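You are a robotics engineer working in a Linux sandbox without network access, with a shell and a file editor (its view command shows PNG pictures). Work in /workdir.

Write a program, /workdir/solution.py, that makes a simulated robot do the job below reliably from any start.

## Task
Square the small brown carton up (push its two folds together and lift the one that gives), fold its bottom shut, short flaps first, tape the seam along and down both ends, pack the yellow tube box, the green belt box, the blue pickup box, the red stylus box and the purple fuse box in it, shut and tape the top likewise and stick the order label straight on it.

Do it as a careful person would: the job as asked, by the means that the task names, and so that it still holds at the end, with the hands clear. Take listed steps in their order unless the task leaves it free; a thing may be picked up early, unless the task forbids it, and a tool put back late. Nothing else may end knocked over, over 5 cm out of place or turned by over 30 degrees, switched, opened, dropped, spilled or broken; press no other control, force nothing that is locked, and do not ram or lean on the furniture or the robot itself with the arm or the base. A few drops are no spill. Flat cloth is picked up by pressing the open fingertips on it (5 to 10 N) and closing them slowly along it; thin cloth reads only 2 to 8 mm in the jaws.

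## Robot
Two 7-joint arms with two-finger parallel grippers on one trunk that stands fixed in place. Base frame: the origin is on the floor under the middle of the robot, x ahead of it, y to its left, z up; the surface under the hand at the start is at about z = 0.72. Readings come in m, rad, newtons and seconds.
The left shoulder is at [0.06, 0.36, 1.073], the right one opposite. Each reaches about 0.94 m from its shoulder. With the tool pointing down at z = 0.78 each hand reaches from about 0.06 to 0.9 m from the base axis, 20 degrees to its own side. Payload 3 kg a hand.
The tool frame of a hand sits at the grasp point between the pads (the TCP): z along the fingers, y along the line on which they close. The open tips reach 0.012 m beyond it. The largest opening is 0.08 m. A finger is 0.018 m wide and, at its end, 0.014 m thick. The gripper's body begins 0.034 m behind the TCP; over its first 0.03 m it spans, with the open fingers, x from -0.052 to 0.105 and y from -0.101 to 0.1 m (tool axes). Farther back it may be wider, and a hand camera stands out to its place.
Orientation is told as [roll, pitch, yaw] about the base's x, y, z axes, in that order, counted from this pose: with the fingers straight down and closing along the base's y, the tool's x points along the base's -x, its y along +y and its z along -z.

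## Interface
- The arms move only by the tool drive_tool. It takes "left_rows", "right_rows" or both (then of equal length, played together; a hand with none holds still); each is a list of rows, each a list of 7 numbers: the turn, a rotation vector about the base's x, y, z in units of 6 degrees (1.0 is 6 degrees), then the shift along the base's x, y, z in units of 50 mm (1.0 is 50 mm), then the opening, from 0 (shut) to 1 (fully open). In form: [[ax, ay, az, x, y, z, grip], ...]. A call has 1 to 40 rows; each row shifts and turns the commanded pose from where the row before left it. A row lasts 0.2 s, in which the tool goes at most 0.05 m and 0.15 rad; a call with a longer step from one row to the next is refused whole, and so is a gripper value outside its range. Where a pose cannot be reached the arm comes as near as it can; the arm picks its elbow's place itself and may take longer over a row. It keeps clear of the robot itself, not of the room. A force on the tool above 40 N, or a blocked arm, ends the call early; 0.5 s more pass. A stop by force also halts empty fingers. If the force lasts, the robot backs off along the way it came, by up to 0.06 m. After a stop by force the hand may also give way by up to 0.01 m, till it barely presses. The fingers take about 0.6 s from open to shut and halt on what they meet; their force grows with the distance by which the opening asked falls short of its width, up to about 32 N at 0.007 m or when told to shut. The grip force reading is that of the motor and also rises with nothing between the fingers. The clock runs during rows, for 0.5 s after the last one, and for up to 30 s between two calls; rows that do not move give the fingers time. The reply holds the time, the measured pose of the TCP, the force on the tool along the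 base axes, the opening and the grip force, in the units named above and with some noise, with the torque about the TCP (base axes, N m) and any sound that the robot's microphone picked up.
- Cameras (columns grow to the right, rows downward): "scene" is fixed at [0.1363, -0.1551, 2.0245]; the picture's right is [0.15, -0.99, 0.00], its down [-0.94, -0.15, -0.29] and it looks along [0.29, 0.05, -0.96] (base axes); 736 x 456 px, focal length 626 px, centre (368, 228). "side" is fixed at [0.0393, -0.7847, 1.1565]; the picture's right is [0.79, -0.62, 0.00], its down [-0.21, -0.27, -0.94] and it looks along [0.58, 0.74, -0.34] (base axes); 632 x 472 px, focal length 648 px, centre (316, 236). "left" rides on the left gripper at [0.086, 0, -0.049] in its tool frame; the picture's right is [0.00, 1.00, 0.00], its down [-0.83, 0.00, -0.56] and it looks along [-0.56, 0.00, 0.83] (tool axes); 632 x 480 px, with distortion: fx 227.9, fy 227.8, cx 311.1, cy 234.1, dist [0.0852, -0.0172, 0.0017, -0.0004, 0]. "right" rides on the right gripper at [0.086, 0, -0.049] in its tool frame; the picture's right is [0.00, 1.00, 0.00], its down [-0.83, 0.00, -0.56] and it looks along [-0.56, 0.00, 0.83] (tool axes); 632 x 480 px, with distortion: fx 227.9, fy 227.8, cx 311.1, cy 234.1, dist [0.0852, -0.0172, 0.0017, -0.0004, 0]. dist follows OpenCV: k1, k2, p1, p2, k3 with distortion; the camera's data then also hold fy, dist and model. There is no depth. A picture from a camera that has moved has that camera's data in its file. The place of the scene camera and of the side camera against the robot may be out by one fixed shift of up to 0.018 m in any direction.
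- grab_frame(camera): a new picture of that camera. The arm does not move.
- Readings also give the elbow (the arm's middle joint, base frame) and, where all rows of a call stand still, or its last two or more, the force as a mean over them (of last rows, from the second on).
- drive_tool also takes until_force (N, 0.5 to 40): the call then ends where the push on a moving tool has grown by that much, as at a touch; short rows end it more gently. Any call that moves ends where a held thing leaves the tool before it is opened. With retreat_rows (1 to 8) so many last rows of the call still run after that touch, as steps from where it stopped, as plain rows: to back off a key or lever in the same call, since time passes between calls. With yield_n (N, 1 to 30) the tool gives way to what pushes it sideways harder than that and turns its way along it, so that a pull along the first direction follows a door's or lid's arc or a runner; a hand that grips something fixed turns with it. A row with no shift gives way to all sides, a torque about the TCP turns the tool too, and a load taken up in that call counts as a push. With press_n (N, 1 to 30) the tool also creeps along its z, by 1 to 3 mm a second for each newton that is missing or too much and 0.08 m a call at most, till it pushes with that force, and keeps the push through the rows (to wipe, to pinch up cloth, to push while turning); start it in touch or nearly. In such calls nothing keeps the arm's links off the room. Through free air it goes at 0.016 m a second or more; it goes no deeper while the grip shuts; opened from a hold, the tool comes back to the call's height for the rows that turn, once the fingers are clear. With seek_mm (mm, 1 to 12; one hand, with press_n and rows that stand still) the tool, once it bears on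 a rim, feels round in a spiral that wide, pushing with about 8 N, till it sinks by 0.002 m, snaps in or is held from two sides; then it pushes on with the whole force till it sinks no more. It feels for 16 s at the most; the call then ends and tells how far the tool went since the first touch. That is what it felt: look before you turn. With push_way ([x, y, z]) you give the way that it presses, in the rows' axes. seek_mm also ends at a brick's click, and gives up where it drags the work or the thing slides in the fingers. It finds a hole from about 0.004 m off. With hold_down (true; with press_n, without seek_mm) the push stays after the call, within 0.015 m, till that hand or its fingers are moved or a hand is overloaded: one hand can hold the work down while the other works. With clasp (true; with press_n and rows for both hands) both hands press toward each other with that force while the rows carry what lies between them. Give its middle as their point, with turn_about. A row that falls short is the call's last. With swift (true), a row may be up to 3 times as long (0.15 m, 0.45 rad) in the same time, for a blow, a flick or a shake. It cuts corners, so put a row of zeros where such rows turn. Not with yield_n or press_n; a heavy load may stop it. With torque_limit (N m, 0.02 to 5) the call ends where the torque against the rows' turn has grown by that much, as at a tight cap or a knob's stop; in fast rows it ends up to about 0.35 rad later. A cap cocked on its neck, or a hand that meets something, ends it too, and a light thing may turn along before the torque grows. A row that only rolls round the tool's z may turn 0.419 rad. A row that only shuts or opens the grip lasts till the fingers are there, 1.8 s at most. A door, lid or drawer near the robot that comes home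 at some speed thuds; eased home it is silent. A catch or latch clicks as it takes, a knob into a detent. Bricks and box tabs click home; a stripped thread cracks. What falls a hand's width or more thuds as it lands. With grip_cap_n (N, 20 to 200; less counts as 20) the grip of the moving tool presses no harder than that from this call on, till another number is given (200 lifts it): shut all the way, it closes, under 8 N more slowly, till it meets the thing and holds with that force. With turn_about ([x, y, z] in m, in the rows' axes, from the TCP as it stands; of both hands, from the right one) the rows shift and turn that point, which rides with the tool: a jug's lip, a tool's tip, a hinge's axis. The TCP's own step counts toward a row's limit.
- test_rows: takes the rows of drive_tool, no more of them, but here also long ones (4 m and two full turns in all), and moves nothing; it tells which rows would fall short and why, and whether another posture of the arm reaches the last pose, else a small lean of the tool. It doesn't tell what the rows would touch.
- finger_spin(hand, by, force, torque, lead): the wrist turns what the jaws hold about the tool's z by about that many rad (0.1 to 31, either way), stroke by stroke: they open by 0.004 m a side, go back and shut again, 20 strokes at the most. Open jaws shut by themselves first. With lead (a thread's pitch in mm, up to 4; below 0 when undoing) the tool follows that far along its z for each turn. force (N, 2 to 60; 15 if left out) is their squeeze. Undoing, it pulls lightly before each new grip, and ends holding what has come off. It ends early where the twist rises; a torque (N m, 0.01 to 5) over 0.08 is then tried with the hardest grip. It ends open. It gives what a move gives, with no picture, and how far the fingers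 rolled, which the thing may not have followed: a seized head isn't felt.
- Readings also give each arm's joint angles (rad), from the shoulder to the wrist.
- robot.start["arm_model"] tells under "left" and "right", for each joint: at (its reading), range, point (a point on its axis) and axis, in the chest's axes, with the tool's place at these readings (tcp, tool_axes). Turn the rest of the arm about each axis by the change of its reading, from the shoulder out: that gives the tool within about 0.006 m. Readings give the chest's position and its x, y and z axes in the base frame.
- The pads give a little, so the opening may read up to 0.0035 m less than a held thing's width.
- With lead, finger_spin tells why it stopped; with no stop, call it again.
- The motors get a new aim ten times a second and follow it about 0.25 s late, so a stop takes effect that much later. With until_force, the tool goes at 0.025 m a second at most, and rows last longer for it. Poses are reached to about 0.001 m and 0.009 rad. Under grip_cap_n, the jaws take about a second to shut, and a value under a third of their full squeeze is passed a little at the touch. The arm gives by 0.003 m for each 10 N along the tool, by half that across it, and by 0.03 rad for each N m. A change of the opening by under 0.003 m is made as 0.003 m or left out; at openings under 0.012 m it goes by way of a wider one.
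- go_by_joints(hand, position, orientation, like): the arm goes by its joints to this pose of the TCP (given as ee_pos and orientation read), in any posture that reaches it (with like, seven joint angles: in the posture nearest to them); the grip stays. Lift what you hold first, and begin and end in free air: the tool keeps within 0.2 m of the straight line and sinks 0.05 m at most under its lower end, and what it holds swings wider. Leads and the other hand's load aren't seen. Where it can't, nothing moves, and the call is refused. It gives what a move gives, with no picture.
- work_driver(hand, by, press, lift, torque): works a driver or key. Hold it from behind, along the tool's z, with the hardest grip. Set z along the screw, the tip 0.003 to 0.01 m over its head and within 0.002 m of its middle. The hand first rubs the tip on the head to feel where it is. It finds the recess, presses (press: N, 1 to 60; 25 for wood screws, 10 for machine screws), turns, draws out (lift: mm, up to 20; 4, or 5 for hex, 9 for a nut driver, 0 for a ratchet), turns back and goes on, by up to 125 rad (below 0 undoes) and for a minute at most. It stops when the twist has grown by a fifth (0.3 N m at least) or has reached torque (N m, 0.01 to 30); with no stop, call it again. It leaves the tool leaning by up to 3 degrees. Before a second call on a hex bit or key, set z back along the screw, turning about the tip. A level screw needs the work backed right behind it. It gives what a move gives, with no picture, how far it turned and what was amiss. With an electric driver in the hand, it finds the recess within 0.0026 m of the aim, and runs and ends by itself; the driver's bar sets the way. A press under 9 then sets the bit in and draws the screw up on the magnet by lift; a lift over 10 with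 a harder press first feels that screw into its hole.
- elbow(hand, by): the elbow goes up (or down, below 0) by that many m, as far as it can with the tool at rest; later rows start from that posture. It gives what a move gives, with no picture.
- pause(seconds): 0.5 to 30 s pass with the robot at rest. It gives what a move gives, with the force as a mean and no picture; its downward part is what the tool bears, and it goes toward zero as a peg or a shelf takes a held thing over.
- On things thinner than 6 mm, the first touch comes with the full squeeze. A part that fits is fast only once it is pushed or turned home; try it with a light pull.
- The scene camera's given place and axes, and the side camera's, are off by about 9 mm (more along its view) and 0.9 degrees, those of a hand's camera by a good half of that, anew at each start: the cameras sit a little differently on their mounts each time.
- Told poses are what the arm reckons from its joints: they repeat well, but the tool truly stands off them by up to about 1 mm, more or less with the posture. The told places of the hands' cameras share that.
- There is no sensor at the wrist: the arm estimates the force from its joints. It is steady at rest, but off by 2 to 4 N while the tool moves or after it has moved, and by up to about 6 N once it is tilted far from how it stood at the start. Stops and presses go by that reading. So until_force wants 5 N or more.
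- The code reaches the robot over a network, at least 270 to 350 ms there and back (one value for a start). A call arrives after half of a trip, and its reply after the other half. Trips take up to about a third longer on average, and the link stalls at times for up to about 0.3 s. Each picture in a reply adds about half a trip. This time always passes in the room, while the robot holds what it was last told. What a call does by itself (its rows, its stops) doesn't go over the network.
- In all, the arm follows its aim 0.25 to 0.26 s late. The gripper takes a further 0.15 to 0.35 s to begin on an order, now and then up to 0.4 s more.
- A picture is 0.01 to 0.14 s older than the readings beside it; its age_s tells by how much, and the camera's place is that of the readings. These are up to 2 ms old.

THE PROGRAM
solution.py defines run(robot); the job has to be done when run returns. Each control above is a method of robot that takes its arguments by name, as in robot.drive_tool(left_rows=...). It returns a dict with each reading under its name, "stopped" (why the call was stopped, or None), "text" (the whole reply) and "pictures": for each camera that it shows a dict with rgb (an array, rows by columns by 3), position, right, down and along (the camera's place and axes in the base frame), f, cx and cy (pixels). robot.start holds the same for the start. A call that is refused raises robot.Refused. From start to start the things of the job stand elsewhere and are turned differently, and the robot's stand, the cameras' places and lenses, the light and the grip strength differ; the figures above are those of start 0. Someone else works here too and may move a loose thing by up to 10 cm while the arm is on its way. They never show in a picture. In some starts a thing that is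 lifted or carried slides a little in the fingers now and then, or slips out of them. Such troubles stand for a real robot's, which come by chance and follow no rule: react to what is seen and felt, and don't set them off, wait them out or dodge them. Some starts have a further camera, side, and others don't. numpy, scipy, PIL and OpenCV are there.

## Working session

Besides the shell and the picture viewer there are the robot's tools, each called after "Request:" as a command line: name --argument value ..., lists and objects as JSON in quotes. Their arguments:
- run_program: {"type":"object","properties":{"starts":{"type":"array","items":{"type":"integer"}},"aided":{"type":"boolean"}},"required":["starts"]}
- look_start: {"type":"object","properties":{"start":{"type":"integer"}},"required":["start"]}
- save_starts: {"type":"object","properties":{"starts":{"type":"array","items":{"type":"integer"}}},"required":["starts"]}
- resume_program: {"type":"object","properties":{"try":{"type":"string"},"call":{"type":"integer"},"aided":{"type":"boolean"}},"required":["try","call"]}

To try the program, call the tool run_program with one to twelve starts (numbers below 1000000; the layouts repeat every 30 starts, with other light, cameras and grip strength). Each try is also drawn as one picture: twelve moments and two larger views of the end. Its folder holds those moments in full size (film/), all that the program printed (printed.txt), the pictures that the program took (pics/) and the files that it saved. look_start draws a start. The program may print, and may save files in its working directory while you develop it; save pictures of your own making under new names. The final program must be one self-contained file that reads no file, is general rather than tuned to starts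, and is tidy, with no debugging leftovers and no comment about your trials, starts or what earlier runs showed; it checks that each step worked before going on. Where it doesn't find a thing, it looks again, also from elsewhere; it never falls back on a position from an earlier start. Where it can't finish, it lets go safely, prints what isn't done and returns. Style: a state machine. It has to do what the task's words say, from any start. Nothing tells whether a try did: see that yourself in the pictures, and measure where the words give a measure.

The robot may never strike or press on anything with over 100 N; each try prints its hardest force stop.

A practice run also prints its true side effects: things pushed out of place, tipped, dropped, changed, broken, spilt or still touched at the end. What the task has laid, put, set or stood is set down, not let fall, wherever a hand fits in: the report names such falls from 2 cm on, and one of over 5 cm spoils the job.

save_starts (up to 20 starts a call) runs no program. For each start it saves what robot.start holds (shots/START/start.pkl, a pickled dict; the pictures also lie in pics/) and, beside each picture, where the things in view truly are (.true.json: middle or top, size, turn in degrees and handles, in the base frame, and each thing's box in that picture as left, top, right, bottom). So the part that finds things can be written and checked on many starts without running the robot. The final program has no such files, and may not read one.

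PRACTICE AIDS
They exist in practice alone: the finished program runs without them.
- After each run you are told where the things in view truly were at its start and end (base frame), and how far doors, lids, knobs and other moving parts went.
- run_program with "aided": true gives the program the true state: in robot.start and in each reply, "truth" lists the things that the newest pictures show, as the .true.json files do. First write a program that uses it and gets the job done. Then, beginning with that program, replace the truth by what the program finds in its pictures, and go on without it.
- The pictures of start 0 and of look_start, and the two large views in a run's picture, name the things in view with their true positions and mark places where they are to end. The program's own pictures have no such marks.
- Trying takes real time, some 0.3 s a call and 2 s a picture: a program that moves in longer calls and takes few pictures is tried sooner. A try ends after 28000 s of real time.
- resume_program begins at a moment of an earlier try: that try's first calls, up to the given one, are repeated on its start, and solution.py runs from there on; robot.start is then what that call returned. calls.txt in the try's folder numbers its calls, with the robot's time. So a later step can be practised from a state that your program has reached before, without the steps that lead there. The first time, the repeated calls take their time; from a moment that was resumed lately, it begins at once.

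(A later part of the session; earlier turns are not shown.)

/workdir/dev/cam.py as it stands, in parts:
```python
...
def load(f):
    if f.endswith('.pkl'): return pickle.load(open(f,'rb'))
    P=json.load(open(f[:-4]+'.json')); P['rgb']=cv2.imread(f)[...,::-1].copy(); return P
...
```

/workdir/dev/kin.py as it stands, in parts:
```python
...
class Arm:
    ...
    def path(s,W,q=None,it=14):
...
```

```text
truly, parts that move: small brown carton back bottom flap turns from 90 (shut) to 0 (open) degrees: 0 at the start, -1.5 to 90.4 on the way, 90 at the end; small brown carton right bottom flap turns from 90 (shut) to 0 (open) degrees: -0 at the start, -0 to 90.8 on the way, 89.7 at the end; small brown carton back wall turns from 90 (shut) to 0 (open) degrees: 178 at the start, 90 to 178 on the way, 92.8 at the end; small brown carton front bottom flap turns from 90 (shut) to 0 (open) degrees: 0 at the start, 0 to 90.4 on the way, 90 at the end; small brown carton left bottom flap turns from 90 (shut) to 0 (open) degrees: 0 at the start, 0 to 90.3 on the way, 89.7 at the end; small brown carton back top flap turns from 90 (shut) to 0 (open) degrees: 0 at the start, -100.4 to 90.3 on the way, 90.3 at the end; small brown carton left wall turns from 90 (shut) to 0 (open) degrees: 2 at the start, 2 to 90 on the way, 87.2 at the end; small brown carton left top flap turns from 90 (shut) to 0 (open) degrees: 0 at the start, 0 to 91.6 on the way, 89.9 at the end
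In 'pack': the green belt box is not between the fingers
The carton is packed, taped and labelled.

start 6003: the program ran to its end; ended at 831 s after 311 calls; force stops 1, the hardest at 40 N; side effects: none; picture: runs/112_start6003/film.png
truly, at the start (base frame, m): small brown carton middle [0.435, 0.068, 0.732], turned -90.0 degrees; yellow tube box middle [0.585, 0.255, 0.747], turned -90.0 degrees; small brown carton inside top [0.398, 0.067, 0.801], turned -90.0 degrees; green belt box middle [0.505, 0.255, 0.741], turned -90.0 degrees; blue pickup box middle [0.366, 0.329, 0.747], turned 95.0 degrees; red stylus box middle [0.651, 0.192, 0.733], turned 96.0 degrees; purple fuse box middle [0.34, 0.255, 0.741], turned -90.0 degrees; order label middle [0.523, -0.258, 0.805], turned -90.0 degrees; small brown carton back top flap middle [0.513, -0.067, 0.74], turned to 0.0 degrees (shut 90.0, open 0.0); small brown carton back wall middle [0.435, -0.067, 0.74], turned to 178.0 degrees (shut 90.0, open 0.0); packing job board middle [0.46, -0.05, 0.725], turned -90.0 degrees; small brown carton back bottom flap middle [0.357, -0.067, 0.74], turned to 0.0 degrees (shut 90.0, open 0.0); small brown carton front top flap middle [0.513, 0.068, 0.732], turned to 0.0 degrees (shut 90.0, open 0.0); small brown carton left top flap middle [0.509, 0.1, 0.738], turned to 0.0 degrees (shut 90.0, open 0.0); small brown carton left wall middle [0.435, 0.1, 0.738], turned to 2.0 degrees (shut 90.0, open 0.0); carton leaflet middle [0.733, -0.05, 0.853], turned -90.0 degrees
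truly, at the end (base frame, m): small brown carton middle [0.436, -0.071, 0.775], turned -143.0 degrees; yellow tube box middle [0.428, 0.017, 0.754], turned 36.0 degrees; small brown carton inside top [0.395, -0.016, 0.738], turned -143.0 degrees; green belt box middle [0.428, 0.017, 0.782], turned 36.0 degrees; blue pickup box middle [0.346, -0.048, 0.754], turned 36.0 degrees; red stylus box middle [0.391, -0.036, 0.746], turned -55.0 degrees; purple fuse box middle [0.346, -0.047, 0.782], turned -144.0 degrees; order label middle [0.371, 0.011, 0.82], turned -53.0 degrees; small brown carton back top flap middle [0.37, 0.009, 0.818], turned to 90.3 degrees (shut 90.0, open 0.0); small brown carton front top flap middle [0.416, -0.044, 0.818], turned to 90.3 degrees (shut 90.0, open 0.0); small brown carton back wall middle [0.349, 0.036, 0.775], turned to 92.5 degrees (shut 90.0, open 0.0); small brown carton right top flap middle [0.338, -0.057, 0.814], turned to 89.9 degrees (shut 90.0, open 0.0); small brown carton left top flap middle [0.448, 0.022, 0.814], turned to 89.9 degrees (shut 90.0, open 0.0); label feeder middle [0.561, -0.258, 0.767], turned -90.0 degrees; small brown carton left wall middle [0.474, 0.043, 0.775], turned to 87.5 degrees (shut 90.0, open 0.0); small brown carton right wall middle [0.311, -0.078, 0.775], turned to 87.5 degrees (shut 90.0, open 0.0)
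truly, parts that move: small brown carton back top flap turns from 90 (shut) to 0 (open) degrees: 0 at the start, -101.1 to 90.3 on the way, 90.3 at the end; small brown carton back wall turns from 90 (shut) to 0 (open) degrees: 178 at the start, 90.1 to 178 on the way, 92.5 at the end; small brown carton back bottom flap turns from 90 (shut) to 0 (open) degrees: 0 at the start, -1.5 to 90.3 on the way, 90 at the end; small brown carton front top flap turns from 90 (shut) to 0 (open) degrees: 0 at the start, -100.2 to 90.4 on the way, 90.3 at the end; small brown carton left top flap turns from 90 (shut) to 0 (open) degrees: 0 at the start, 0 to 91.2 on the way, 89.9 at the end; small brown carton left wall turns from 90 (shut) to 0 (open) degrees: 2 at the start, 2 to 89.9 on the way, 87.5 at the end; small brown carton left bottom flap turns from 90 (shut) to 0 (open) degrees: 0 at the start, 0 to 90.2 on the way, 89.7 at the end; small brown carton front bottom flap turns from 90 (shut) to 0 (open) degrees: 0 at the start, 0 to 90.4 on the way, 90 at the end
In 'pack': stopped in row 1 (left hand): the force on the tool passed its limit at 40 N (the readings are from after the stop); the commanded pose is now the measured one
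In 'tape': stopped in row 5 (right hand): the held thing left the tool; the commanded pose is now the measured one
The carton is packed, taped and labelled.

start 6004: the program ran to its end; ended at 686 s after 260 calls; force stops 0; side effects: none; picture: runs/112_start6004/film.png
truly, at the start (base frame, m): small brown carton middle [0.602, -0.055, 0.732], turned -91.0 degrees; yellow tube box middle [0.735, 0.155, 0.747], turned -90.0 degrees; small brown carton inside top [0.565, -0.054, 0.801], turned -91.0 degrees; green belt box middle [0.655, 0.155, 0.741], turned -90.0 degrees; blue pickup box middle [0.614, 0.253, 0.744], turned -42.0 degrees; red stylus box middle [0.501, 0.077, 0.743], turned 102.0 degrees; purple fuse box middle [0.514, 0.135, 0.741], turned -13.0 degrees; order label middle [0.673, -0.358, 0.805], turned -90.0 degrees; small brown carton back bottom flap middle [0.523, -0.188, 0.74], turned to 0.0 degrees (shut 90.0, open 0.0); small brown carton back wall middle [0.6, -0.189, 0.74], turned to 178.0 degrees (shut 90.0, open 0.0); small brown carton right bottom flap middle [0.526, -0.221, 0.734], turned to -0.0 degrees (shut 90.0, open 0.0); packing job board middle [0.61, -0.15, 0.725], turned -90.0 degrees; small brown carton front bottom flap middle [0.525, -0.053, 0.732], turned to 0.0 degrees (shut 90.0, open 0.0); small brown carton back top flap middle [0.678, -0.19, 0.74], turned to 0.0 degrees (shut 90.0, open 0.0); small brown carton left bottom flap middle [0.529, -0.021, 0.738], turned to 0.0 degrees (shut 90.0, open 0.0); small brown carton left wall middle [0.603, -0.022, 0.738], turned to 2.0 degrees (shut 90.0, open 0.0)
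truly, at the end (base frame, m): small brown carton middle [0.574, -0.139, 0.775], turned -170.0 degrees; yellow tube box middle [0.605, -0.055, 0.754], turned 9.0 degrees; small brown carton inside top [0.562, -0.071, 0.738], turned -170.0 degrees; green belt box middle [0.605, -0.056, 0.782], turned 9.0 degrees; blue pickup box middle [0.501, -0.077, 0.754], turned -172.0 degrees; red stylus box middle [0.548, -0.085, 0.746], turned -81.0 degrees; purple fuse box middle [0.501, -0.076, 0.782], turned -172.0 degrees; order label middle [0.552, -0.034, 0.82], turned -79.0 degrees; small brown carton front top flap middle [0.568, -0.105, 0.818], turned to 90.3 degrees (shut 90.0, open 0.0); small brown carton back top flap middle [0.55, -0.037, 0.818], turned to 90.3 degrees (shut 90.0, open 0.0); small brown carton back wall middle [0.544, -0.003, 0.775], turned to 92.9 degrees (shut 90.0, open 0.0); small brown carton left top flap middle [0.626, -0.061, 0.814], turned to 89.9 degrees (shut 90.0, open 0.0); small brown carton right top flap middle [0.492, -0.081, 0.814], turned to 89.9 degrees (shut 90.0, open 0.0); packing job board middle [0.61, -0.15, 0.725], turned -90.0 degrees; small brown carton right wall middle [0.459, -0.088, 0.775], turned to 87.1 degrees (shut 90.0, open 0.0); small brown carton left wall middle [0.659, -0.054, 0.775], turned to 87.1 degrees (shut 90.0, open 0.0)
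truly, parts that move: small brown carton back bottom flap turns from 90 (shut) to 0 (open) degrees: 0 at the start, -1.5 to 90.4 on the way, 90 at the end; small brown carton back wall turns from 90 (shut) to 0 (open) degrees: 178 at the start, 90.1 to 178 on the way, 92.9 at the end; small brown carton right bottom flap turns from 90 (shut) to 0 (open) degrees: -0 at the start, -0 to 90 on the way, 89.7 at the end; small brown carton front bottom flap turns from 90 (shut) to 0 (open) degrees: 0 at the start, 0 to 90.4 on the way, 90 at the end; small brown carton back top flap turns from 90 (shut) to 0 (open) degrees: 0 at the start, -100.4 to 90.3 on the way, 90.3 at the end; small brown carton left bottom flap turns from 90 (shut) to 0 (open) degrees: 0 at the start, 0 to 90 on the way, 89.7 at the end; small brown carton left wall turns from 90 (shut) to 0 (open) degrees: 2 at the start, 2 to 89.9 on the way, 87.1 at the end; small brown carton left top flap turns from 90 (shut) to 0 (open) degrees: 0 at the start, 0 to 90.2 on the way, 89.9 at the end
The carton is packed, taped and labelled.

start 6005: the program ran to its end; ended at 686 s after 273 calls; force stops 0; side effects: none; picture: runs/112_start6005/film.png
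truly, at the start (base frame, m): small brown carton middle [0.635, 0.018, 0.732], turned -90.0 degrees; yellow tube box middle [0.79, 0.027, 0.747], turned 74.0 degrees; small brown carton inside top [0.598, 0.017, 0.801], turned -90.0 degrees; green belt box middle [0.705, 0.205, 0.741], turned -90.0 degrees; blue pickup box middle [0.62, 0.25, 0.747], turned -90.0 degrees; red stylus box middle [0.62, 0.17, 0.743], turned -90.0 degrees; purple fuse box middle [0.54, 0.205, 0.741], turned -90.0 degrees; order label middle [0.723, -0.308, 0.805], turned -90.0 degrees; small brown carton back bottom flap middle [0.557, -0.117, 0.74], turned to 0.0 degrees (shut 90.0, open 0.0); small brown carton right bottom flap middle [0.561, -0.15, 0.734], turned to -0.0 degrees (shut 90.0, open 0.0); small brown carton back wall middle [0.635, -0.117, 0.74], turned to 178.0 degrees (shut 90.0, open 0.0); small brown carton right wall middle [0.635, -0.15, 0.734], turned to 2.0 degrees (shut 90.0, open 0.0); packing job board middle [0.66, -0.1, 0.725], turned -90.0 degrees; small brown carton back top flap middle [0.713, -0.117, 0.74], turned to 0.0 degrees (shut 90.0, open 0.0); small brown carton right top flap middle [0.709, -0.15, 0.734], turned to -0.0 degrees (shut 90.0, open 0.0); small brown carton front bottom flap middle [0.557, 0.018, 0.732], turned to 0.0 degrees (shut 90.0, open 0.0)
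truly, at the end (base frame, m): small brown carton middle [0.612, -0.108, 0.775], turned -179.0 degrees; yellow tube box middle [0.657, -0.03, 0.754], turned -180.0 degrees; small brown carton inside top [0.611, -0.039, 0.738], turned -179.0 degrees; green belt box middle [0.662, -0.03, 0.782], turned 1.0 degrees; blue pickup box middle [0.548, -0.034, 0.754], turned 179.0 degrees; red stylus box middle [0.589, -0.049, 0.748], turned 93.0 degrees; purple fuse box middle [0.551, -0.033, 0.782], turned 179.0 degrees; order label middle [0.613, -0.003, 0.82], turned -89.0 degrees; small brown carton front top flap middle [0.612, -0.074, 0.818], turned to 90.3 degrees (shut 90.0, open 0.0); small brown carton back top flap middle [0.604, -0.004, 0.818], turned to 90.3 degrees (shut 90.0, open 0.0); small brown carton back wall middle [0.604, 0.03, 0.775], turned to 92.9 degrees (shut 90.0, open 0.0); small brown carton left top flap middle [0.676, -0.04, 0.814], turned to 89.9 degrees (shut 90.0, open 0.0); small brown carton right top flap middle [0.541, -0.038, 0.814], turned to 89.9 degrees (shut 90.0, open 0.0); small brown carton left wall middle [0.71, -0.038, 0.775], turned to 87.1 degrees (shut 90.0, open 0.0); small brown carton right wall middle [0.506, -0.04, 0.775], turned to 87.1 degrees (shut 90.0, open 0.0); small brown carton front bottom flap middle [0.612, -0.074, 0.732], turned to 90.0 degrees (shut 90.0, open 0.0)
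truly, parts that move: small brown carton back bottom flap turns from 90 (shut) to 0 (open) degrees: 0 at the start, -1.5 to 90.4 on the way, 90 at the end; small brown carton right bottom flap turns from 90 (shut) to 0 (open) degrees: -0 at the start, -0 to 90 on the way, 89.7 at the end; small brown carton back wall turns from 90 (shut) to 0 (open) degrees: 178 at the start, 90.1 to 178 on the way, 92.9 at the end; small brown carton right wall turns from 90 (shut) to 0 (open) degrees: 2 at the start, 2 to 89.9 on the way, 87.1 at the end; small brown carton back top flap turns from 90 (shut) to 0 (open) degrees: 0 at the start, -100.2 to 90.3 on the way, 90.3 at the end; small brown carton right top flap turns from 90 (shut) to 0 (open) degrees: -0 at the start, -0 to 90 on the way, 89.9 at the end; small brown carton front bottom flap turns from 90 (shut) to 0 (open) degrees: 0 at the start, 0 to 90.4 on the way, 90 at the end; small brown carton left bottom flap turns from 90 (shut) to 0 (open) degrees: 0 at the start, 0 to 90.1 on the way, 89.7 at the end
The carton is packed, taped and labelled.

start 6006: the program ran to its end; ended at 737 s after 312 calls; force stops 0; side effects: none; picture: runs/112_start6006/film.png
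truly, at the start (base frame, m): small brown carton middle [0.635, -0.082, 0.732], turned -90.0 degrees; yellow tube box middle [0.854, 0.085, 0.742], turned 112.0 degrees; small brown carton inside top [0.598, -0.083, 0.801], turned -90.0 degrees; green belt box middle [0.705, 0.105, 0.741], turned -90.0 degrees; blue pickup box middle [0.819, 0.2, 0.745], turned 20.0 degrees; red stylus box middle [0.62, 0.07, 0.743], turned -90.0 degrees; purple fuse box middle [0.554, 0.093, 0.741], turned 40.0 degrees; order label middle [0.723, -0.408, 0.805], turned -90.0 degrees; small brown carton back bottom flap middle [0.557, -0.217, 0.74], turned to 0.0 degrees (shut 90.0, open 0.0); small brown carton back wall middle [0.635, -0.217, 0.74], turned to 178.0 degrees (shut 90.0, open 0.0); small brown carton right bottom flap middle [0.561, -0.25, 0.734], turned to -0.0 degrees (shut 90.0, open 0.0); small brown carton right wall middle [0.635, -0.25, 0.734], turned to 2.0 degrees (shut 90.0, open 0.0); packing job board middle [0.66, -0.2, 0.725], turned -90.0 degrees; small brown carton front bottom flap middle [0.557, -0.082, 0.732], turned to 0.0 degrees (shut 90.0, open 0.0); small brown carton back top flap middle [0.713, -0.217, 0.74], turned to 0.0 degrees (shut 90.0, open 0.0); small brown carton left bottom flap middle [0.561, -0.05, 0.738], turned to 0.0 degrees (shut 90.0, open 0.0)
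truly, at the end (base frame, m): small brown carton middle [0.616, -0.193, 0.775], turned -180.0 degrees; yellow tube box middle [0.662, -0.117, 0.754], turned -179.0 degrees; small brown carton inside top [0.615, -0.123, 0.738], turned -180.0 degrees; green belt box middle [0.66, -0.115, 0.782], turned 0.0 degrees; blue pickup box middle [0.557, -0.12, 0.754], turned -90.0 degrees; red stylus box middle [0.601, -0.138, 0.746], turned 90.0 degrees; purple fuse box middle [0.555, -0.12, 0.782], turned 179.0 degrees; order label middle [0.614, -0.086, 0.821], turned -90.0 degrees; small brown carton front top flap middle [0.615, -0.158, 0.818], turned to 90.3 degrees (shut 90.0, open 0.0); small brown carton back top flap middle [0.608, -0.089, 0.818], turned to 90.3 degrees (shut 90.0, open 0.0); small brown carton back wall middle [0.608, -0.054, 0.775], turned to 92.8 degrees (shut 90.0, open 0.0); small brown carton left top flap middle [0.679, -0.124, 0.814], turned to 89.9 degrees (shut 90.0, open 0.0); small brown carton right top flap middle [0.544, -0.122, 0.814], turned to 90.0 degrees (shut 90.0, open 0.0); small brown carton left wall middle [0.714, -0.123, 0.775], turned to 87.2 degrees (shut 90.0, open 0.0); small brown carton right wall middle [0.51, -0.124, 0.775], turned to 87.2 degrees (shut 90.0, open 0.0); packing job board middle [0.66, -0.2, 0.725], turned -90.0 degrees
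truly, parts that move: small brown carton back bottom flap turns from 90 (shut) to 0 (open) degrees: 0 at the start, -1.5 to 90.3 on the way, 90 at the end; small brown carton back wall turns from 90 (shut) to 0 (open) degrees: 178 at the start, 89.1 to 178 on the way, 92.8 at the end; small brown carton right bottom flap turns from 90 (shut) to 0 (open) degrees: -0 at the start, -0 to 90.6 on the way, 89.7 at the end; small brown carton right wall turns from 90 (shut) to 0 (open) degrees: 2 at the start, 2 to 90.9 on the way, 87.2 at the end; small brown carton front bottom flap turns from 90 (shut) to 0 (open) degrees: 0 at the start, 0 to 90.4 on the way, 90 at the end; small brown carton back top flap turns from 90 (shut) to 0 (open) degrees: 0 at the start, -100 to 90.3 on the way, 90.3 at the end; small brown carton left bottom flap turns from 90 (shut) to 0 (open) degrees: 0 at the start, 0 to 90.3 on the way, 89.7 at the end; small brown carton left wall turns from 90 (shut) to 0 (open) degrees: 2 at the start, 2 to 90.9 on the way, 87.2 at the end
In 'pack': stopped in row 5 (left hand): the held thing left the tool; the commanded pose is now the measured one
The carton is packed, taped and labelled.

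start 6007: the program ran to its end; ended at 708 s after 261 calls; force stops 0; side effects: none; picture: runs/112_start6007/film.png
truly, at the start (base frame, m): small brown carton middle [0.432, 0.067, 0.732], turned -90.0 degrees; yellow tube box middle [0.583, 0.253, 0.747], turned -90.0 degrees; small brown carton inside top [0.395, 0.067, 0.801], turned -90.0 degrees; green belt box middle [0.503, 0.254, 0.741], turned -90.0 degrees; blue pickup box middle [0.37, 0.354, 0.744], turned 102.0 degrees; red stylus box middle [0.418, 0.219, 0.743], turned -90.0 degrees; purple fuse box middle [0.351, 0.231, 0.741], turned -52.0 degrees; order label middle [0.519, -0.259, 0.805], turned -90.0 degrees; small brown carton back top flap middle [0.51, -0.069, 0.74], turned to 0.0 degrees (shut 90.0, open 0.0); small brown carton back wall middle [0.432, -0.068, 0.74], turned to 178.0 degrees (shut 90.0, open 0.0); small brown carton right top flap middle [0.506, -0.101, 0.734], turned to -0.0 degrees (shut 90.0, open 0.0); small brown carton right wall middle [0.432, -0.101, 0.734], turned to 2.0 degrees (shut 90.0, open 0.0); packing job board middle [0.457, -0.051, 0.725], turned -90.0 degrees; small brown carton back bottom flap middle [0.354, -0.068, 0.74], turned to 0.0 degrees (shut 90.0, open 0.0); small brown carton right bottom flap middle [0.358, -0.101, 0.734], turned to -0.0 degrees (shut 90.0, open 0.0); small brown carton front top flap middle [0.51, 0.066, 0.732], turned to 0.0 degrees (shut 90.0, open 0.0)
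truly, at the end (base frame, m): small brown carton middle [0.441, -0.061, 0.775], turned -145.0 degrees; yellow tube box middle [0.433, 0.027, 0.754], turned 35.0 degrees; small brown carton inside top [0.401, -0.004, 0.738], turned -145.0 degrees; green belt box middle [0.433, 0.03, 0.782], turned 35.0 degrees; blue pickup box middle [0.348, -0.035, 0.754], turned 34.0 degrees; red stylus box middle [0.396, -0.024, 0.746], turned 124.0 degrees; purple fuse box middle [0.348, -0.036, 0.782], turned -146.0 degrees; order label middle [0.377, 0.022, 0.82], turned -55.0 degrees; small brown carton front top flap middle [0.421, -0.033, 0.818], turned to 90.3 degrees (shut 90.0, open 0.0); small brown carton back top flap middle [0.376, 0.02, 0.818], turned to 90.3 degrees (shut 90.0, open 0.0); small brown carton back wall middle [0.356, 0.048, 0.775], turned to 92.9 degrees (shut 90.0, open 0.0); small brown carton left top flap middle [0.455, 0.031, 0.814], turned to 90.0 degrees (shut 90.0, open 0.0); small brown carton right top flap middle [0.343, -0.044, 0.814], turned to 90.0 degrees (shut 90.0, open 0.0); label feeder middle [0.557, -0.26, 0.767], turned -90.0 degrees; small brown carton right wall middle [0.315, -0.065, 0.775], turned to 87.1 degrees (shut 90.0, open 0.0); small brown carton left wall middle [0.482, 0.053, 0.775], turned to 87.1 degrees (shut 90.0, open 0.0)
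truly, parts that move: small brown carton back top flap turns from 90 (shut) to 0 (open) degrees: 0 at the start, -101.3 to 90.3 on the way, 90.3 at the end; small brown carton back wall turns from 90 (shut) to 0 (open) degrees: 178 at the start, 89 to 178 on the way, 92.9 at the end; small brown carton right top flap turns from 90 (shut) to 0 (open) degrees: -0 at the start, -0 to 90.2 on the way, 90 at the end; small brown carton right wall turns from 90 (shut) to 0 (open) degrees: 2 at the start, 2 to 91 on the way, 87.1 at the end; small brown carton back bottom flap turns from 90 (shut) to 0 (open) degrees: 0 at the start, -1.5 to 90.3 on the way, 90 at the end; small brown carton right bottom flap turns from 90 (shut) to 0 (open) degrees: -0 at the start, -0 to 90.6 on the way, 89.7 at the end; small brown carton front top flap turns from 90 (shut) to 0 (open) degrees: 0 at the start, -100.1 to 90.4 on the way, 90.3 at the end; small brown carton left wall turns from 90 (shut) to 0 (open) degrees: 2 at the start, 2 to 91 on the way, 87.1 at the end
The carton is packed, taped and labelled.

start 6008: the program ran to its end; ended at 725 s after 280 calls; force stops 0; side effects: none; picture: runs/112_start6008/film.png
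truly, at the start (base frame, m): small brown carton middle [0.575, 0.065, 0.732], turned -90.0 degrees; yellow tube box middle [0.799, 0.231, 0.742], turned -114.0 degrees; small brown carton inside top [0.538, 0.065, 0.801], turned -90.0 degrees; green belt box middle [0.646, 0.252, 0.741], turned -90.0 degrees; blue pickup box middle [0.502, 0.283, 0.747], turned -66.0 degrees; red stylus box middle [0.722, 0.056, 0.743], turned -55.0 degrees; purple fuse box middle [0.496, 0.207, 0.741], turned -49.0 degrees; order label middle [0.662, -0.261, 0.805], turned -90.0 degrees; label feeder middle [0.7, -0.261, 0.767], turned -90.0 degrees; small brown carton back wall middle [0.575, -0.07, 0.74], turned to 178.0 degrees (shut 90.0, open 0.0); small brown carton back top flap middle [0.652, -0.071, 0.74], turned to 0.0 degrees (shut 90.0, open 0.0); small brown carton right bottom flap middle [0.501, -0.103, 0.734], turned to -0.0 degrees (shut 90.0, open 0.0); small brown carton back bottom flap middle [0.497, -0.07, 0.74], turned to 0.0 degrees (shut 90.0, open 0.0); packing job board middle [0.6, -0.053, 0.725], turned -90.0 degrees; red tape gun middle [0.6, -0.388, 0.759], turned 180.0 degrees; small brown carton left wall middle [0.575, 0.097, 0.738], turned to 2.0 degrees (shut 90.0, open 0.0)
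truly, at the end (base frame, m): small brown carton middle [0.564, -0.077, 0.775], turned -168.0 degrees; yellow tube box middle [0.592, 0.007, 0.754], turned 12.0 degrees; small brown carton inside top [0.55, -0.009, 0.738], turned -168.0 degrees; green belt box middle [0.591, 0.008, 0.782], turned 12.0 degrees; blue pickup box middle [0.491, -0.017, 0.754], turned -169.0 degrees; red stylus box middle [0.538, -0.024, 0.746], turned 101.0 degrees; purple fuse box middle [0.492, -0.015, 0.782], turned -169.0 degrees; order label middle [0.539, 0.026, 0.82], turned -79.0 degrees; small brown carton back top flap middle [0.536, 0.023, 0.818], turned to 90.3 degrees (shut 90.0, open 0.0); small brown carton front top flap middle [0.557, -0.044, 0.818], turned to 90.3 degrees (shut 90.0, open 0.0); small brown carton back wall middle [0.53, 0.057, 0.775], turned to 92.9 degrees (shut 90.0, open 0.0); small brown carton left top flap middle [0.613, 0.002, 0.814], turned to 89.9 degrees (shut 90.0, open 0.0); small brown carton right top flap middle [0.48, -0.022, 0.814], turned to 89.9 degrees (shut 90.0, open 0.0); label feeder middle [0.7, -0.262, 0.767], turned -90.0 degrees; small brown carton left wall middle [0.646, 0.011, 0.775], turned to 87.1 degrees (shut 90.0, open 0.0); small brown carton right wall middle [0.447, -0.03, 0.775], turned to 87.1 degrees (shut 90.0, open 0.0)
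truly, parts that move: small brown carton back wall turns from 90 (shut) to 0 (open) degrees: 178 at the start, 90.1 to 178 on the way, 92.9 at the end; small brown carton back top flap turns from 90 (shut) to 0 (open) degrees: 0 at the start, -119.4 to 90.3 on the way, 90.3 at the end; small brown carton right bottom flap turns from 90 (shut) to 0 (open) degrees: -0 at the start, -0 to 90.3 on the way, 89.7 at the end; small brown carton back bottom flap turns from 90 (shut) to 0 (open) degrees: 0 at the start, -1.5 to 90.3 on the way, 90 at the end; small brown carton left wall turns from 90 (shut) to 0 (open) degrees: 2 at the start, 2 to 89.9 on the way, 87.1 at the end; small brown carton left bottom flap turns from 90 (shut) to 0 (open) degrees: 0 at the start, 0 to 90.2 on the way, 89.7 at the end; small brown carton front bottom flap turns from 90 (shut) to 0 (open) degrees: 0 at the start, 0 to 90.4 on the way, 90 at the end; small brown carton left top flap turns from 90 (shut) to 0 (open) degrees: 0 at the start, 0 to 91.3 on the way, 89.9 at the end
The carton is packed, taped and labelled.

start 6009: the program ran to its end; ended at 675 s after 254 calls; force stops 0; side effects: none; picture: runs/112_start6009/film.png
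truly, at the start (base frame, m): small brown carton middle [0.535, -0.082, 0.732], turned -90.0 degrees; yellow tube box middle [0.685, 0.105, 0.747], turned -90.0 degrees; small brown carton inside top [0.498, -0.083, 0.801], turned -90.0 degrees; green belt box middle [0.767, 0.079, 0.736], turned 135.0 degrees; blue pickup box middle [0.504, 0.203, 0.744], turned -12.0 degrees; red stylus box middle [0.691, -0.089, 0.743], turned -75.0 degrees; purple fuse box middle [0.44, 0.105, 0.741], turned -90.0 degrees; order label middle [0.623, -0.408, 0.805], turned -90.0 degrees; small brown carton back bottom flap middle [0.457, -0.217, 0.74], turned to 0.0 degrees (shut 90.0, open 0.0); small brown carton right bottom flap middle [0.461, -0.25, 0.734], turned to -0.0 degrees (shut 90.0, open 0.0); small brown carton back wall middle [0.535, -0.217, 0.74], turned to 178.0 degrees (shut 90.0, open 0.0); small brown carton right wall middle [0.535, -0.25, 0.734], turned to 2.0 degrees (shut 90.0, open 0.0); packing job board middle [0.56, -0.2, 0.725], turned -90.0 degrees; small brown carton back top flap middle [0.613, -0.217, 0.74], turned to 0.0 degrees (shut 90.0, open 0.0); small brown carton right top flap middle [0.609, -0.25, 0.734], turned to -0.0 degrees (shut 90.0, open 0.0); small brown carton front bottom flap middle [0.457, -0.082, 0.732], turned to 0.0 degrees (shut 90.0, open 0.0)
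truly, at the end (base frame, m): small brown carton middle [0.536, -0.184, 0.775], turned -161.0 degrees; yellow tube box middle [0.555, -0.098, 0.754], turned 20.0 degrees; small brown carton inside top [0.514, -0.118, 0.738], turned -161.0 degrees; green belt box middle [0.555, -0.096, 0.782], turned -160.0 degrees; blue pickup box middle [0.457, -0.137, 0.754], turned -71.0 degrees; red stylus box middle [0.504, -0.137, 0.746], turned -72.0 degrees; purple fuse box middle [0.456, -0.135, 0.782], turned -161.0 degrees; order label middle [0.499, -0.084, 0.82], turned -71.0 degrees; small brown carton back top flap middle [0.496, -0.087, 0.818], turned to 89.6 degrees (shut 90.0, open 0.0); small brown carton front top flap middle [0.525, -0.151, 0.818], turned to 89.5 degrees (shut 90.0, open 0.0); small brown carton back wall middle [0.485, -0.055, 0.775], turned to 92.9 degrees (shut 90.0, open 0.0); small brown carton right top flap middle [0.446, -0.14, 0.814], turned to 89.6 degrees (shut 90.0, open 0.0); small brown carton left top flap middle [0.575, -0.099, 0.814], turned to 89.6 degrees (shut 90.0, open 0.0); packing job board middle [0.56, -0.2, 0.725], turned -90.0 degrees; small brown carton left wall middle [0.607, -0.086, 0.775], turned to 87.1 degrees (shut 90.0, open 0.0); small brown carton right wall middle [0.414, -0.153, 0.775], turned to 87.1 degrees (shut 90.0, open 0.0)
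truly, parts that move: small brown carton back bottom flap turns from 90 (shut) to 0 (open) degrees: 0 at the start, -1.5 to 90.3 on the way, 90 at the end; small brown carton right bottom flap turns from 90 (shut) to 0 (open) degrees: -0 at the start, -0 to 90.6 on the way, 89.7 at the end; small brown carton back wall turns from 90 (shut) to 0 (open) degrees: 178 at the start, 88.8 to 178 on the way, 92.9 at the end; small brown carton right wall turns from 90 (shut) to 0 (open) degrees: 2 at the start, 2 to 91.3 on the way, 87.1 at the end; small brown carton back top flap turns from 90 (shut) to 0 (open) degrees: 0 at the start, -100.4 to 90.3 on the way, 89.6 at the end; small brown carton right top flap turns from 90 (shut) to 0 (open) degrees: -0 at the start, -0 to 90 on the way, 89.6 at the end; small brown carton front bottom flap turns from 90 (shut) to 0 (open) degrees: 0 at the start, 0 to 90.4 on the way, 89.9 at the end; small brown carton left bottom flap turns from 90 (shut) to 0 (open) degrees: 0 at the start, 0 to 90.7 on the way, 89.7 at the end
The carton is packed, taped and labelled.

start 6010: the program ran to its end; ended at 741 s after 290 calls; force stops 0; side effects: none; picture: runs/112_start6010/film.png
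truly, at the start (base frame, m): small brown carton middle [0.577, -0.035, 0.732], turned -91.0 degrees; yellow tube box middle [0.729, 0.151, 0.747], turned -91.0 degrees; small brown carton inside top [0.54, -0.034, 0.801], turned -91.0 degrees; green belt box middle [0.649, 0.152, 0.741], turned -91.0 degrees; blue pickup box middle [0.659, 0.252, 0.743], turned -4.0 degrees; red stylus box middle [0.719, 0.0, 0.743], turned -103.0 degrees; purple fuse box middle [0.519, 0.133, 0.741], turned -72.0 degrees; order label middle [0.661, -0.361, 0.805], turned -91.0 degrees; label feeder middle [0.699, -0.362, 0.767], turned -91.0 degrees; small brown carton left bottom flap middle [0.504, -0.001, 0.738], turned to 0.0 degrees (shut 90.0, open 0.0); small brown carton right wall middle [0.575, -0.203, 0.734], turned to 2.0 degrees (shut 90.0, open 0.0); small brown carton left wall middle [0.578, -0.002, 0.738], turned to 2.0 degrees (shut 90.0, open 0.0); small brown carton back wall middle [0.576, -0.17, 0.74], turned to 178.0 degrees (shut 90.0, open 0.0); small brown carton right top flap middle [0.649, -0.203, 0.734], turned to -0.0 degrees (shut 90.0, open 0.0); small brown carton back top flap middle [0.653, -0.171, 0.74], turned to 0.0 degrees (shut 90.0, open 0.0); small brown carton front bottom flap middle [0.5, -0.034, 0.732], turned to 0.0 degrees (shut 90.0, open 0.0)
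truly, at the end (base frame, m): small brown carton middle [0.561, -0.133, 0.775], turned -168.0 degrees; yellow tube box middle [0.589, -0.048, 0.754], turned 12.0 degrees; small brown carton inside top [0.546, -0.065, 0.738], turned -168.0 degrees; green belt box middle [0.587, -0.048, 0.782], turned 13.0 degrees; blue pickup box middle [0.486, -0.075, 0.754], turned -77.0 degrees; red stylus box middle [0.533, -0.081, 0.746], turned 102.0 degrees; purple fuse box middle [0.485, -0.074, 0.782], turned -168.0 degrees; order label middle [0.537, -0.033, 0.82], turned -79.0 degrees; small brown carton front top flap middle [0.554, -0.099, 0.818], turned to 90.3 degrees (shut 90.0, open 0.0); small brown carton back top flap middle [0.532, -0.032, 0.818], turned to 90.3 degrees (shut 90.0, open 0.0); small brown carton back wall middle [0.525, 0.001, 0.775], turned to 92.8 degrees (shut 90.0, open 0.0); small brown carton left top flap middle [0.609, -0.053, 0.814], turned to 89.9 degrees (shut 90.0, open 0.0); small brown carton right top flap middle [0.477, -0.079, 0.814], turned to 89.9 degrees (shut 90.0, open 0.0); packing job board middle [0.601, -0.153, 0.725], turned -91.0 degrees; small brown carton left wall middle [0.643, -0.044, 0.775], turned to 87.2 degrees (shut 90.0, open 0.0); small brown carton right wall middle [0.444, -0.088, 0.775], turned to 87.2 degrees (shut 90.0, open 0.0)
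truly, parts that move: small brown carton left bottom flap turns from 90 (shut) to 0 (open) degrees: 0 at the start, 0 to 90 on the way, 89.7 at the end; small brown carton right wall turns from 90 (shut) to 0 (open) degrees: 2 at the start, 2 to 91 on the way, 87.2 at the end; small brown carton left wall turns from 90 (shut) to 0 (open) degrees: 2 at the start, 2 to 91 on the way, 87.2 at the end; small brown carton back wall turns from 90 (shut) to 0 (open) degrees: 178 at the start, 89 to 178 on the way, 92.8 at the end; small brown carton right top flap turns from 90 (shut) to 0 (open) degrees: -0 at the start, -0 to 90 on the way, 89.9 at the end; small brown carton back top flap turns from 90 (shut) to 0 (open) degrees: 0 at the start, -100.4 to 90.3 on the way, 90.3 at the end; small brown carton front bottom flap turns from 90 (shut) to 0 (open) degrees: 0 at the start, 0 to 90.4 on the way, 90.1 at the end; small brown carton right bottom flap turns from 90 (shut) to 0 (open) degrees: -0 at the start, -0 to 90 on the way, 89.7 at the end
In 'pack': stopped in row 4 (left hand): the held thing left the tool; the commanded pose is now the measured one
The carton is packed, taped and labelled.

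start 6011: the program ran to its end; ended at 807 s after 310 calls; force stops 0; side effects: none; picture: runs/112_start6011/film.png
truly, at the start (base frame, m): small brown carton middle [0.485, 0.018, 0.732], turned -90.0 degrees; yellow tube box middle [0.717, 0.206, 0.742], turned 170.0 degrees; small brown carton inside top [0.448, 0.017, 0.801], turned -90.0 degrees; green belt box middle [0.555, 0.205, 0.741], turned -90.0 degrees; blue pickup box middle [0.501, 0.305, 0.743], turned -91.0 degrees; red stylus box middle [0.47, 0.17, 0.743], turned -90.0 degrees; purple fuse box middle [0.382, 0.168, 0.741], turned 24.0 degrees; order label middle [0.573, -0.308, 0.805], turned -90.0 degrees; carton leaflet middle [0.783, -0.1, 0.853], turned -90.0 degrees; small brown carton back top flap middle [0.563, -0.117, 0.74], turned to 0.0 degrees (shut 90.0, open 0.0); small brown carton right top flap middle [0.559, -0.15, 0.734], turned to -0.0 degrees (shut 90.0, open 0.0); label feeder middle [0.611, -0.308, 0.767], turned -90.0 degrees; packing job board middle [0.51, -0.1, 0.725], turned -90.0 degrees; small brown carton back wall middle [0.485, -0.117, 0.74], turned to 178.0 degrees (shut 90.0, open 0.0); small brown carton right wall middle [0.485, -0.15, 0.734], turned to 2.0 degrees (shut 90.0, open 0.0); small brown carton front top flap middle [0.563, 0.018, 0.732], turned to 0.0 degrees (shut 90.0, open 0.0)
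truly, at the end (base frame, m): small brown carton middle [0.493, -0.076, 0.775], turned -151.0 degrees; yellow tube box middle [0.499, 0.015, 0.754], turned -152.0 degrees; small brown carton inside top [0.46, -0.016, 0.738], turned -151.0 degrees; green belt box middle [0.495, 0.013, 0.782], turned 29.0 degrees; blue pickup box middle [0.405, -0.043, 0.754], turned -153.0 degrees; red stylus box middle [0.454, -0.035, 0.746], turned 118.0 degrees; purple fuse box middle [0.405, -0.041, 0.782], turned -153.0 degrees; order label middle [0.439, 0.014, 0.82], turned -61.0 degrees; small brown carton back top flap middle [0.437, 0.012, 0.818], turned to 90.3 degrees (shut 90.0, open 0.0); small brown carton front top flap middle [0.477, -0.046, 0.818], turned to 90.3 degrees (shut 90.0, open 0.0); small brown carton back wall middle [0.421, 0.042, 0.775], turned to 92.8 degrees (shut 90.0, open 0.0); small brown carton right top flap middle [0.397, -0.048, 0.814], turned to 90.0 degrees (shut 90.0, open 0.0); small brown carton left top flap middle [0.517, 0.014, 0.814], turned to 90.0 degrees (shut 90.0, open 0.0); packing job board middle [0.51, -0.1, 0.725], turned -90.0 degrees; small brown carton right wall middle [0.368, -0.066, 0.775], turned to 87.2 degrees (shut 90.0, open 0.0); small brown carton left wall middle [0.546, 0.032, 0.775], turned to 87.2 degrees (shut 90.0, open 0.0)
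truly, parts that move: small brown carton back top flap turns from 90 (shut) to 0 (open) degrees: 0 at the start, -101 to 90.3 on the way, 90.3 at the end; small brown carton right top flap turns from 90 (shut) to 0 (open) degrees: -0 at the start, -0 to 90.5 on the way, 90 at the end; small brown carton back wall turns from 90 (shut) to 0 (open) degrees: 178 at the start, 88.8 to 178 on the way, 92.8 at the end; small brown carton right wall turns from 90 (shut) to 0 (open) degrees: 2 at the start, 2 to 91.2 on the way, 87.2 at the end; small brown carton front top flap turns from 90 (shut) to 0 (open) degrees: 0 at the start, -100.6 to 90.4 on the way, 90.3 at the end; small brown carton left bottom flap turns from 90 (shut) to 0 (open) degrees: 0 at the start, 0 to 90 on the way, 89.7 at the end; small brown carton left wall turns from 90 (shut) to 0 (open) degrees: 2 at the start, 2 to 91.2 on the way, 87.2 at the end; small brown carton front bottom flap turns from 90 (shut) to 0 (open) degrees: 0 at the start, 0 to 90.3 on the way, 90 at the end
The tape is not complete; laying another strip.
The carton is packed, taped and labelled.
```

```bash
cd /workdir; ls runs/112_start6000 runs/112_start6000/film; ls runs/112_start6000/pics | head -20; ls runs/112_start6000/pics | wc -l; cat dev/v_tape.py; head -30 runs/112_start6000/calls.txt
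```

```text
runs/112_start6000:
calls.txt
film
film.png
pics
printed.txt
solution.py

runs/112_start6000/film:
00_0s.png
01_64s.png
02_91s.png
03_113s.png
04_144s.png
05_184s.png
06_228s.png
07_292s.png
08_364s.png
09_429s.png
10_534s.png
11_659s.png
000_left.json
000_left.png
000_right.json
000_right.png
000_scene.json
000_scene.png
000_side.json
000_side.png
002_left.json
002_left.png
003_right.json
003_right.png
007_left.json
007_left.png
008_right.json
008_right.png
012_left.json
012_left.png
013_right.json
013_right.png
128
exec(open('/workdir/dev/vis.py').read())
def unrolled(c,lefts):
    s=np.arange(-0.19,0.1901,0.001); n=np.clip(s,-0.1035,0.1035); up=np.where(np.abs(s)>0.1035,0.1035-np.abs(s),0)+0.002
    along=azimuth(c.yaw-c.skew)
    return c.point()+n[:,None,None]*c.near+up[:,None,None]*Z+lefts[:,None]*along, s
ims=[]
for d in runs(*sys.argv[1:]):
    try: G=groups(d)
    except Exception: continue
    e,board=eyes_of(d)
    for gs in G:
        if gs[0]['state']!='inspect_tape': continue
        V=look(e,gs); c=e.find_carton(V,unflat(gs[0]["carton"]),board); c.flaps=(90,)*4; P,s=unrolled(c,np.arange(-0.06,0.0601,0.001)); cols=[]
        for v,g in zip(V,gs):
            px=v.project(P).astype(np.float32); im=cv2.remap(cv2.imread(g['path']),px,None,cv2.INTER_LINEAR); ch=(sample(v.yellow,px)+sample(v.warm,px)); ch=np.clip((ch-np.median(ch[100:220,:25]))*250+80,0,255).astype(np.uint8)
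            cols.append(np.hstack([np.clip(im*1.9,0,255).astype(np.uint8)]))
        o=np.where((s<0)[:,None,None],cols[0],cols[1]).copy(); cv2.putText(o,d.split('/')[-1].replace('start','')+':'+gs[0]['path'][-12:-9],(2,160),0,0.45,(0,255,0)); ims.append(o)
print(len(ims)); mont(ims,"/workdir/v/a.png",8,1.7)
1 2.5 s drive_tool
2 2.7 s grab_frame
3 3.2 s grab_frame
4 7.6 s drive_tool
5 10.7 s go_by_joints
6 11.0 s grab_frame
7 11.4 s grab_frame
8 14.8 s drive_tool
9 18.4 s go_by_joints
10 18.7 s grab_frame
11 19.2 s grab_frame
12 53.0 s drive_tool
13 55.0 s drive_tool
14 63.8 s drive_tool
15 65.4 s drive_tool
16 69.6 s drive_tool
17 78.3 s drive_tool
18 79.5 s drive_tool
19 85.0 s drive_tool
20 86.3 s go_by_joints
21 86.6 s grab_frame
22 87.0 s grab_frame
23 90.6 s drive_tool
24 93.1 s go_by_joints
25 97.5 s drive_tool
26 105.5 s drive_tool
27 108.7 s drive_tool
28 109.0 s grab_frame
29 109.4 s grab_frame
30 112.6 s drive_tool
```

View /workdir/runs/112_start6011/film.png

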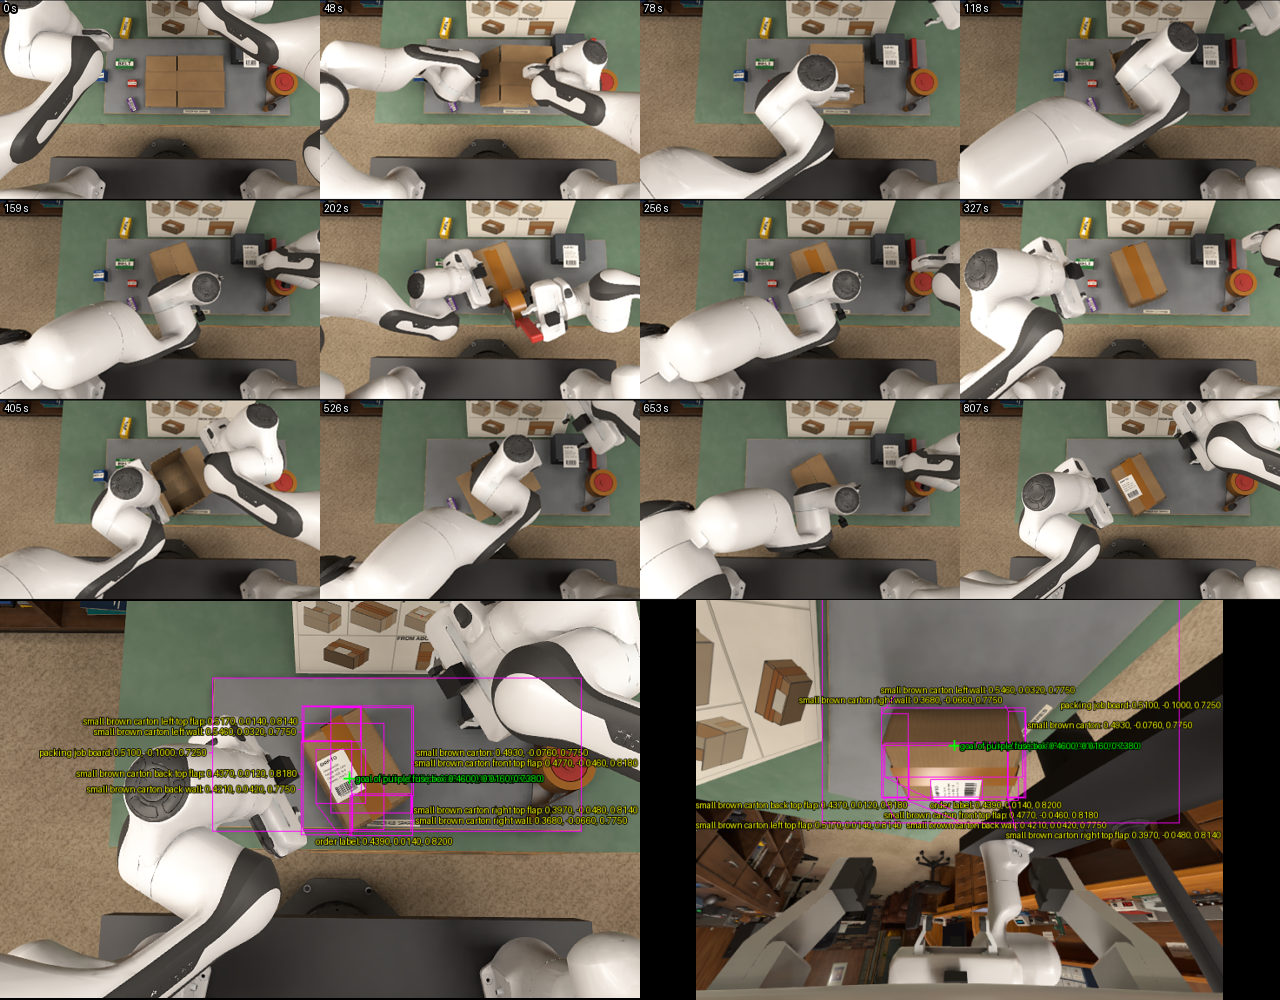

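```bash
cd /workdir; cat > tools/tape_plain.py <<'EOF'
import sys,glob,json,os,cv2,numpy as np
def pairs(d):
    fs=sorted(f for f in glob.glob(d+'/pics/*.json') if not os.path.basename(f).startswith('000'))
    cams=[os.path.basename(f)[:-5].split('_')[1] for f in fs]
    out=[]
    for i in range(2,len(fs)-1):
        if cams[i]=='left' and cams[i+1]=='right' and cams[i-1]=='right' and cams[i-2]=='right':
            a,b=[json.load(open(f)) for f in fs[i:i+2]]
            v=np.array(a['position'])-np.array(b['position'])
            out.append((fs[i],fs[i+1],np.degrees(np.arctan2(v[1],v[0])),np.linalg.norm(v),a['position'][2]))
    return out
for d in sorted(glob.glob('runs/%s_*'%sys.argv[1])):
    print(d,[(os.path.basename(p[0])[:3],round(p[2]),round(p[3],2),round(p[4],3)) for p in pairs(d)])
EOF
python3 tools/tape_plain.py 112; cat runs/112_start6000/pics/002_left.json | head -40
```

```text
runs/112_start6000 [('095', 52, np.float64(0.47), 1.073), ('112', 110, np.float64(0.5), 1.035), ('262', 53, np.float64(0.47), 1.007), ('283', 112, np.float64(0.5), 1.036)]
runs/112_start6001 [('090', 30, np.float64(0.47), 1.073), ('108', 89, np.float64(0.49), 1.036), ('326', 32, np.float64(0.47), 1.007), ('349', 92, np.float64(0.49), 1.036)]
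runs/112_start6002 [('114', 30, np.float64(0.47), 1.073), ('133', 89, np.float64(0.49), 1.036), ('309', 30, np.float64(0.47), 1.007), ('331', 90, np.float64(0.49), 1.037)]
runs/112_start6003 [('123', 61, np.float64(0.47), 1.073), ('140', 124, np.float64(0.5), 1.036), ('288', 127, np.float64(0.49), 1.036), ('327', 68, np.float64(0.47), 1.007), ('349', 127, np.float64(0.5), 1.036)]
runs/112_start6004 [('107', 41, np.float64(0.47), 1.075), ('126', 99, np.float64(0.5), 1.037), ('274', 41, np.float64(0.47), 1.006), ('294', 100, np.float64(0.5), 1.037)]
runs/112_start6005 [('114', 31, np.float64(0.47), 1.073), ('133', 89, np.float64(0.49), 1.037), ('282', 32, np.float64(0.47), 1.006), ('305', 91, np.float64(0.49), 1.036)]
runs/112_start6006 [('097', 30, np.float64(0.47), 1.074), ('116', 89, np.float64(0.49), 1.037), ('324', 31, np.float64(0.47), 1.006), ('346', 91, np.float64(0.49), 1.036)]
runs/112_start6007 [('101', 62, np.float64(0.47), 1.073), ('119', 124, np.float64(0.5), 1.036), ('273', 67, np.float64(0.47), 1.007), ('296', 126, np.float64(0.5), 1.037)]
runs/112_start6008 [('124', 43, np.float64(0.47), 1.073), ('142', 101, np.float64(0.5), 1.036), ('292', 42, np.float64(0.47), 1.006), ('314', 102, np.float64(0.49), 1.036)]
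runs/112_start6009 [('114', 47, np.float64(0.47), 1.073), ('132', 109, np.float64(0.49), 1.035), ('267', 50, np.float64(0.47), 1.007), ('288', 109, np.float64(0.49), 1.037)]
runs/112_start6010 [('113', 41, np.float64(0.47), 1.074), ('131', 101, np.float64(0.49), 1.036), ('305', 44, np.float64(0.47), 1.006), ('328', 102, np.float64(0.49), 1.036)]
runs/112_start6011 [('101', 53, np.float64(0.47), 1.073), ('145', 54, np.float64(0.47), 1.073), ('165', 118, np.float64(0.5), 1.035), ('325', 60, np.float64(0.47), 1.006), ('347', 119, np.float64(0.5), 1.037)]
{"position": [0.3549, 0.1405, 1.1087], "right": [0.0005, 1.0, 0.002], "down": [0.8279, -0.0017, 0.5609], "along": [0.5609, 0.0013, -0.8279], "f": 227.9, "cx": 311.1, "cy": 234.1, "fy": 227.8, "dist": [0.0852, -0.0172, 0.0017, -0.0004, 0], "model": "radial", "age_s": 0.094}
```

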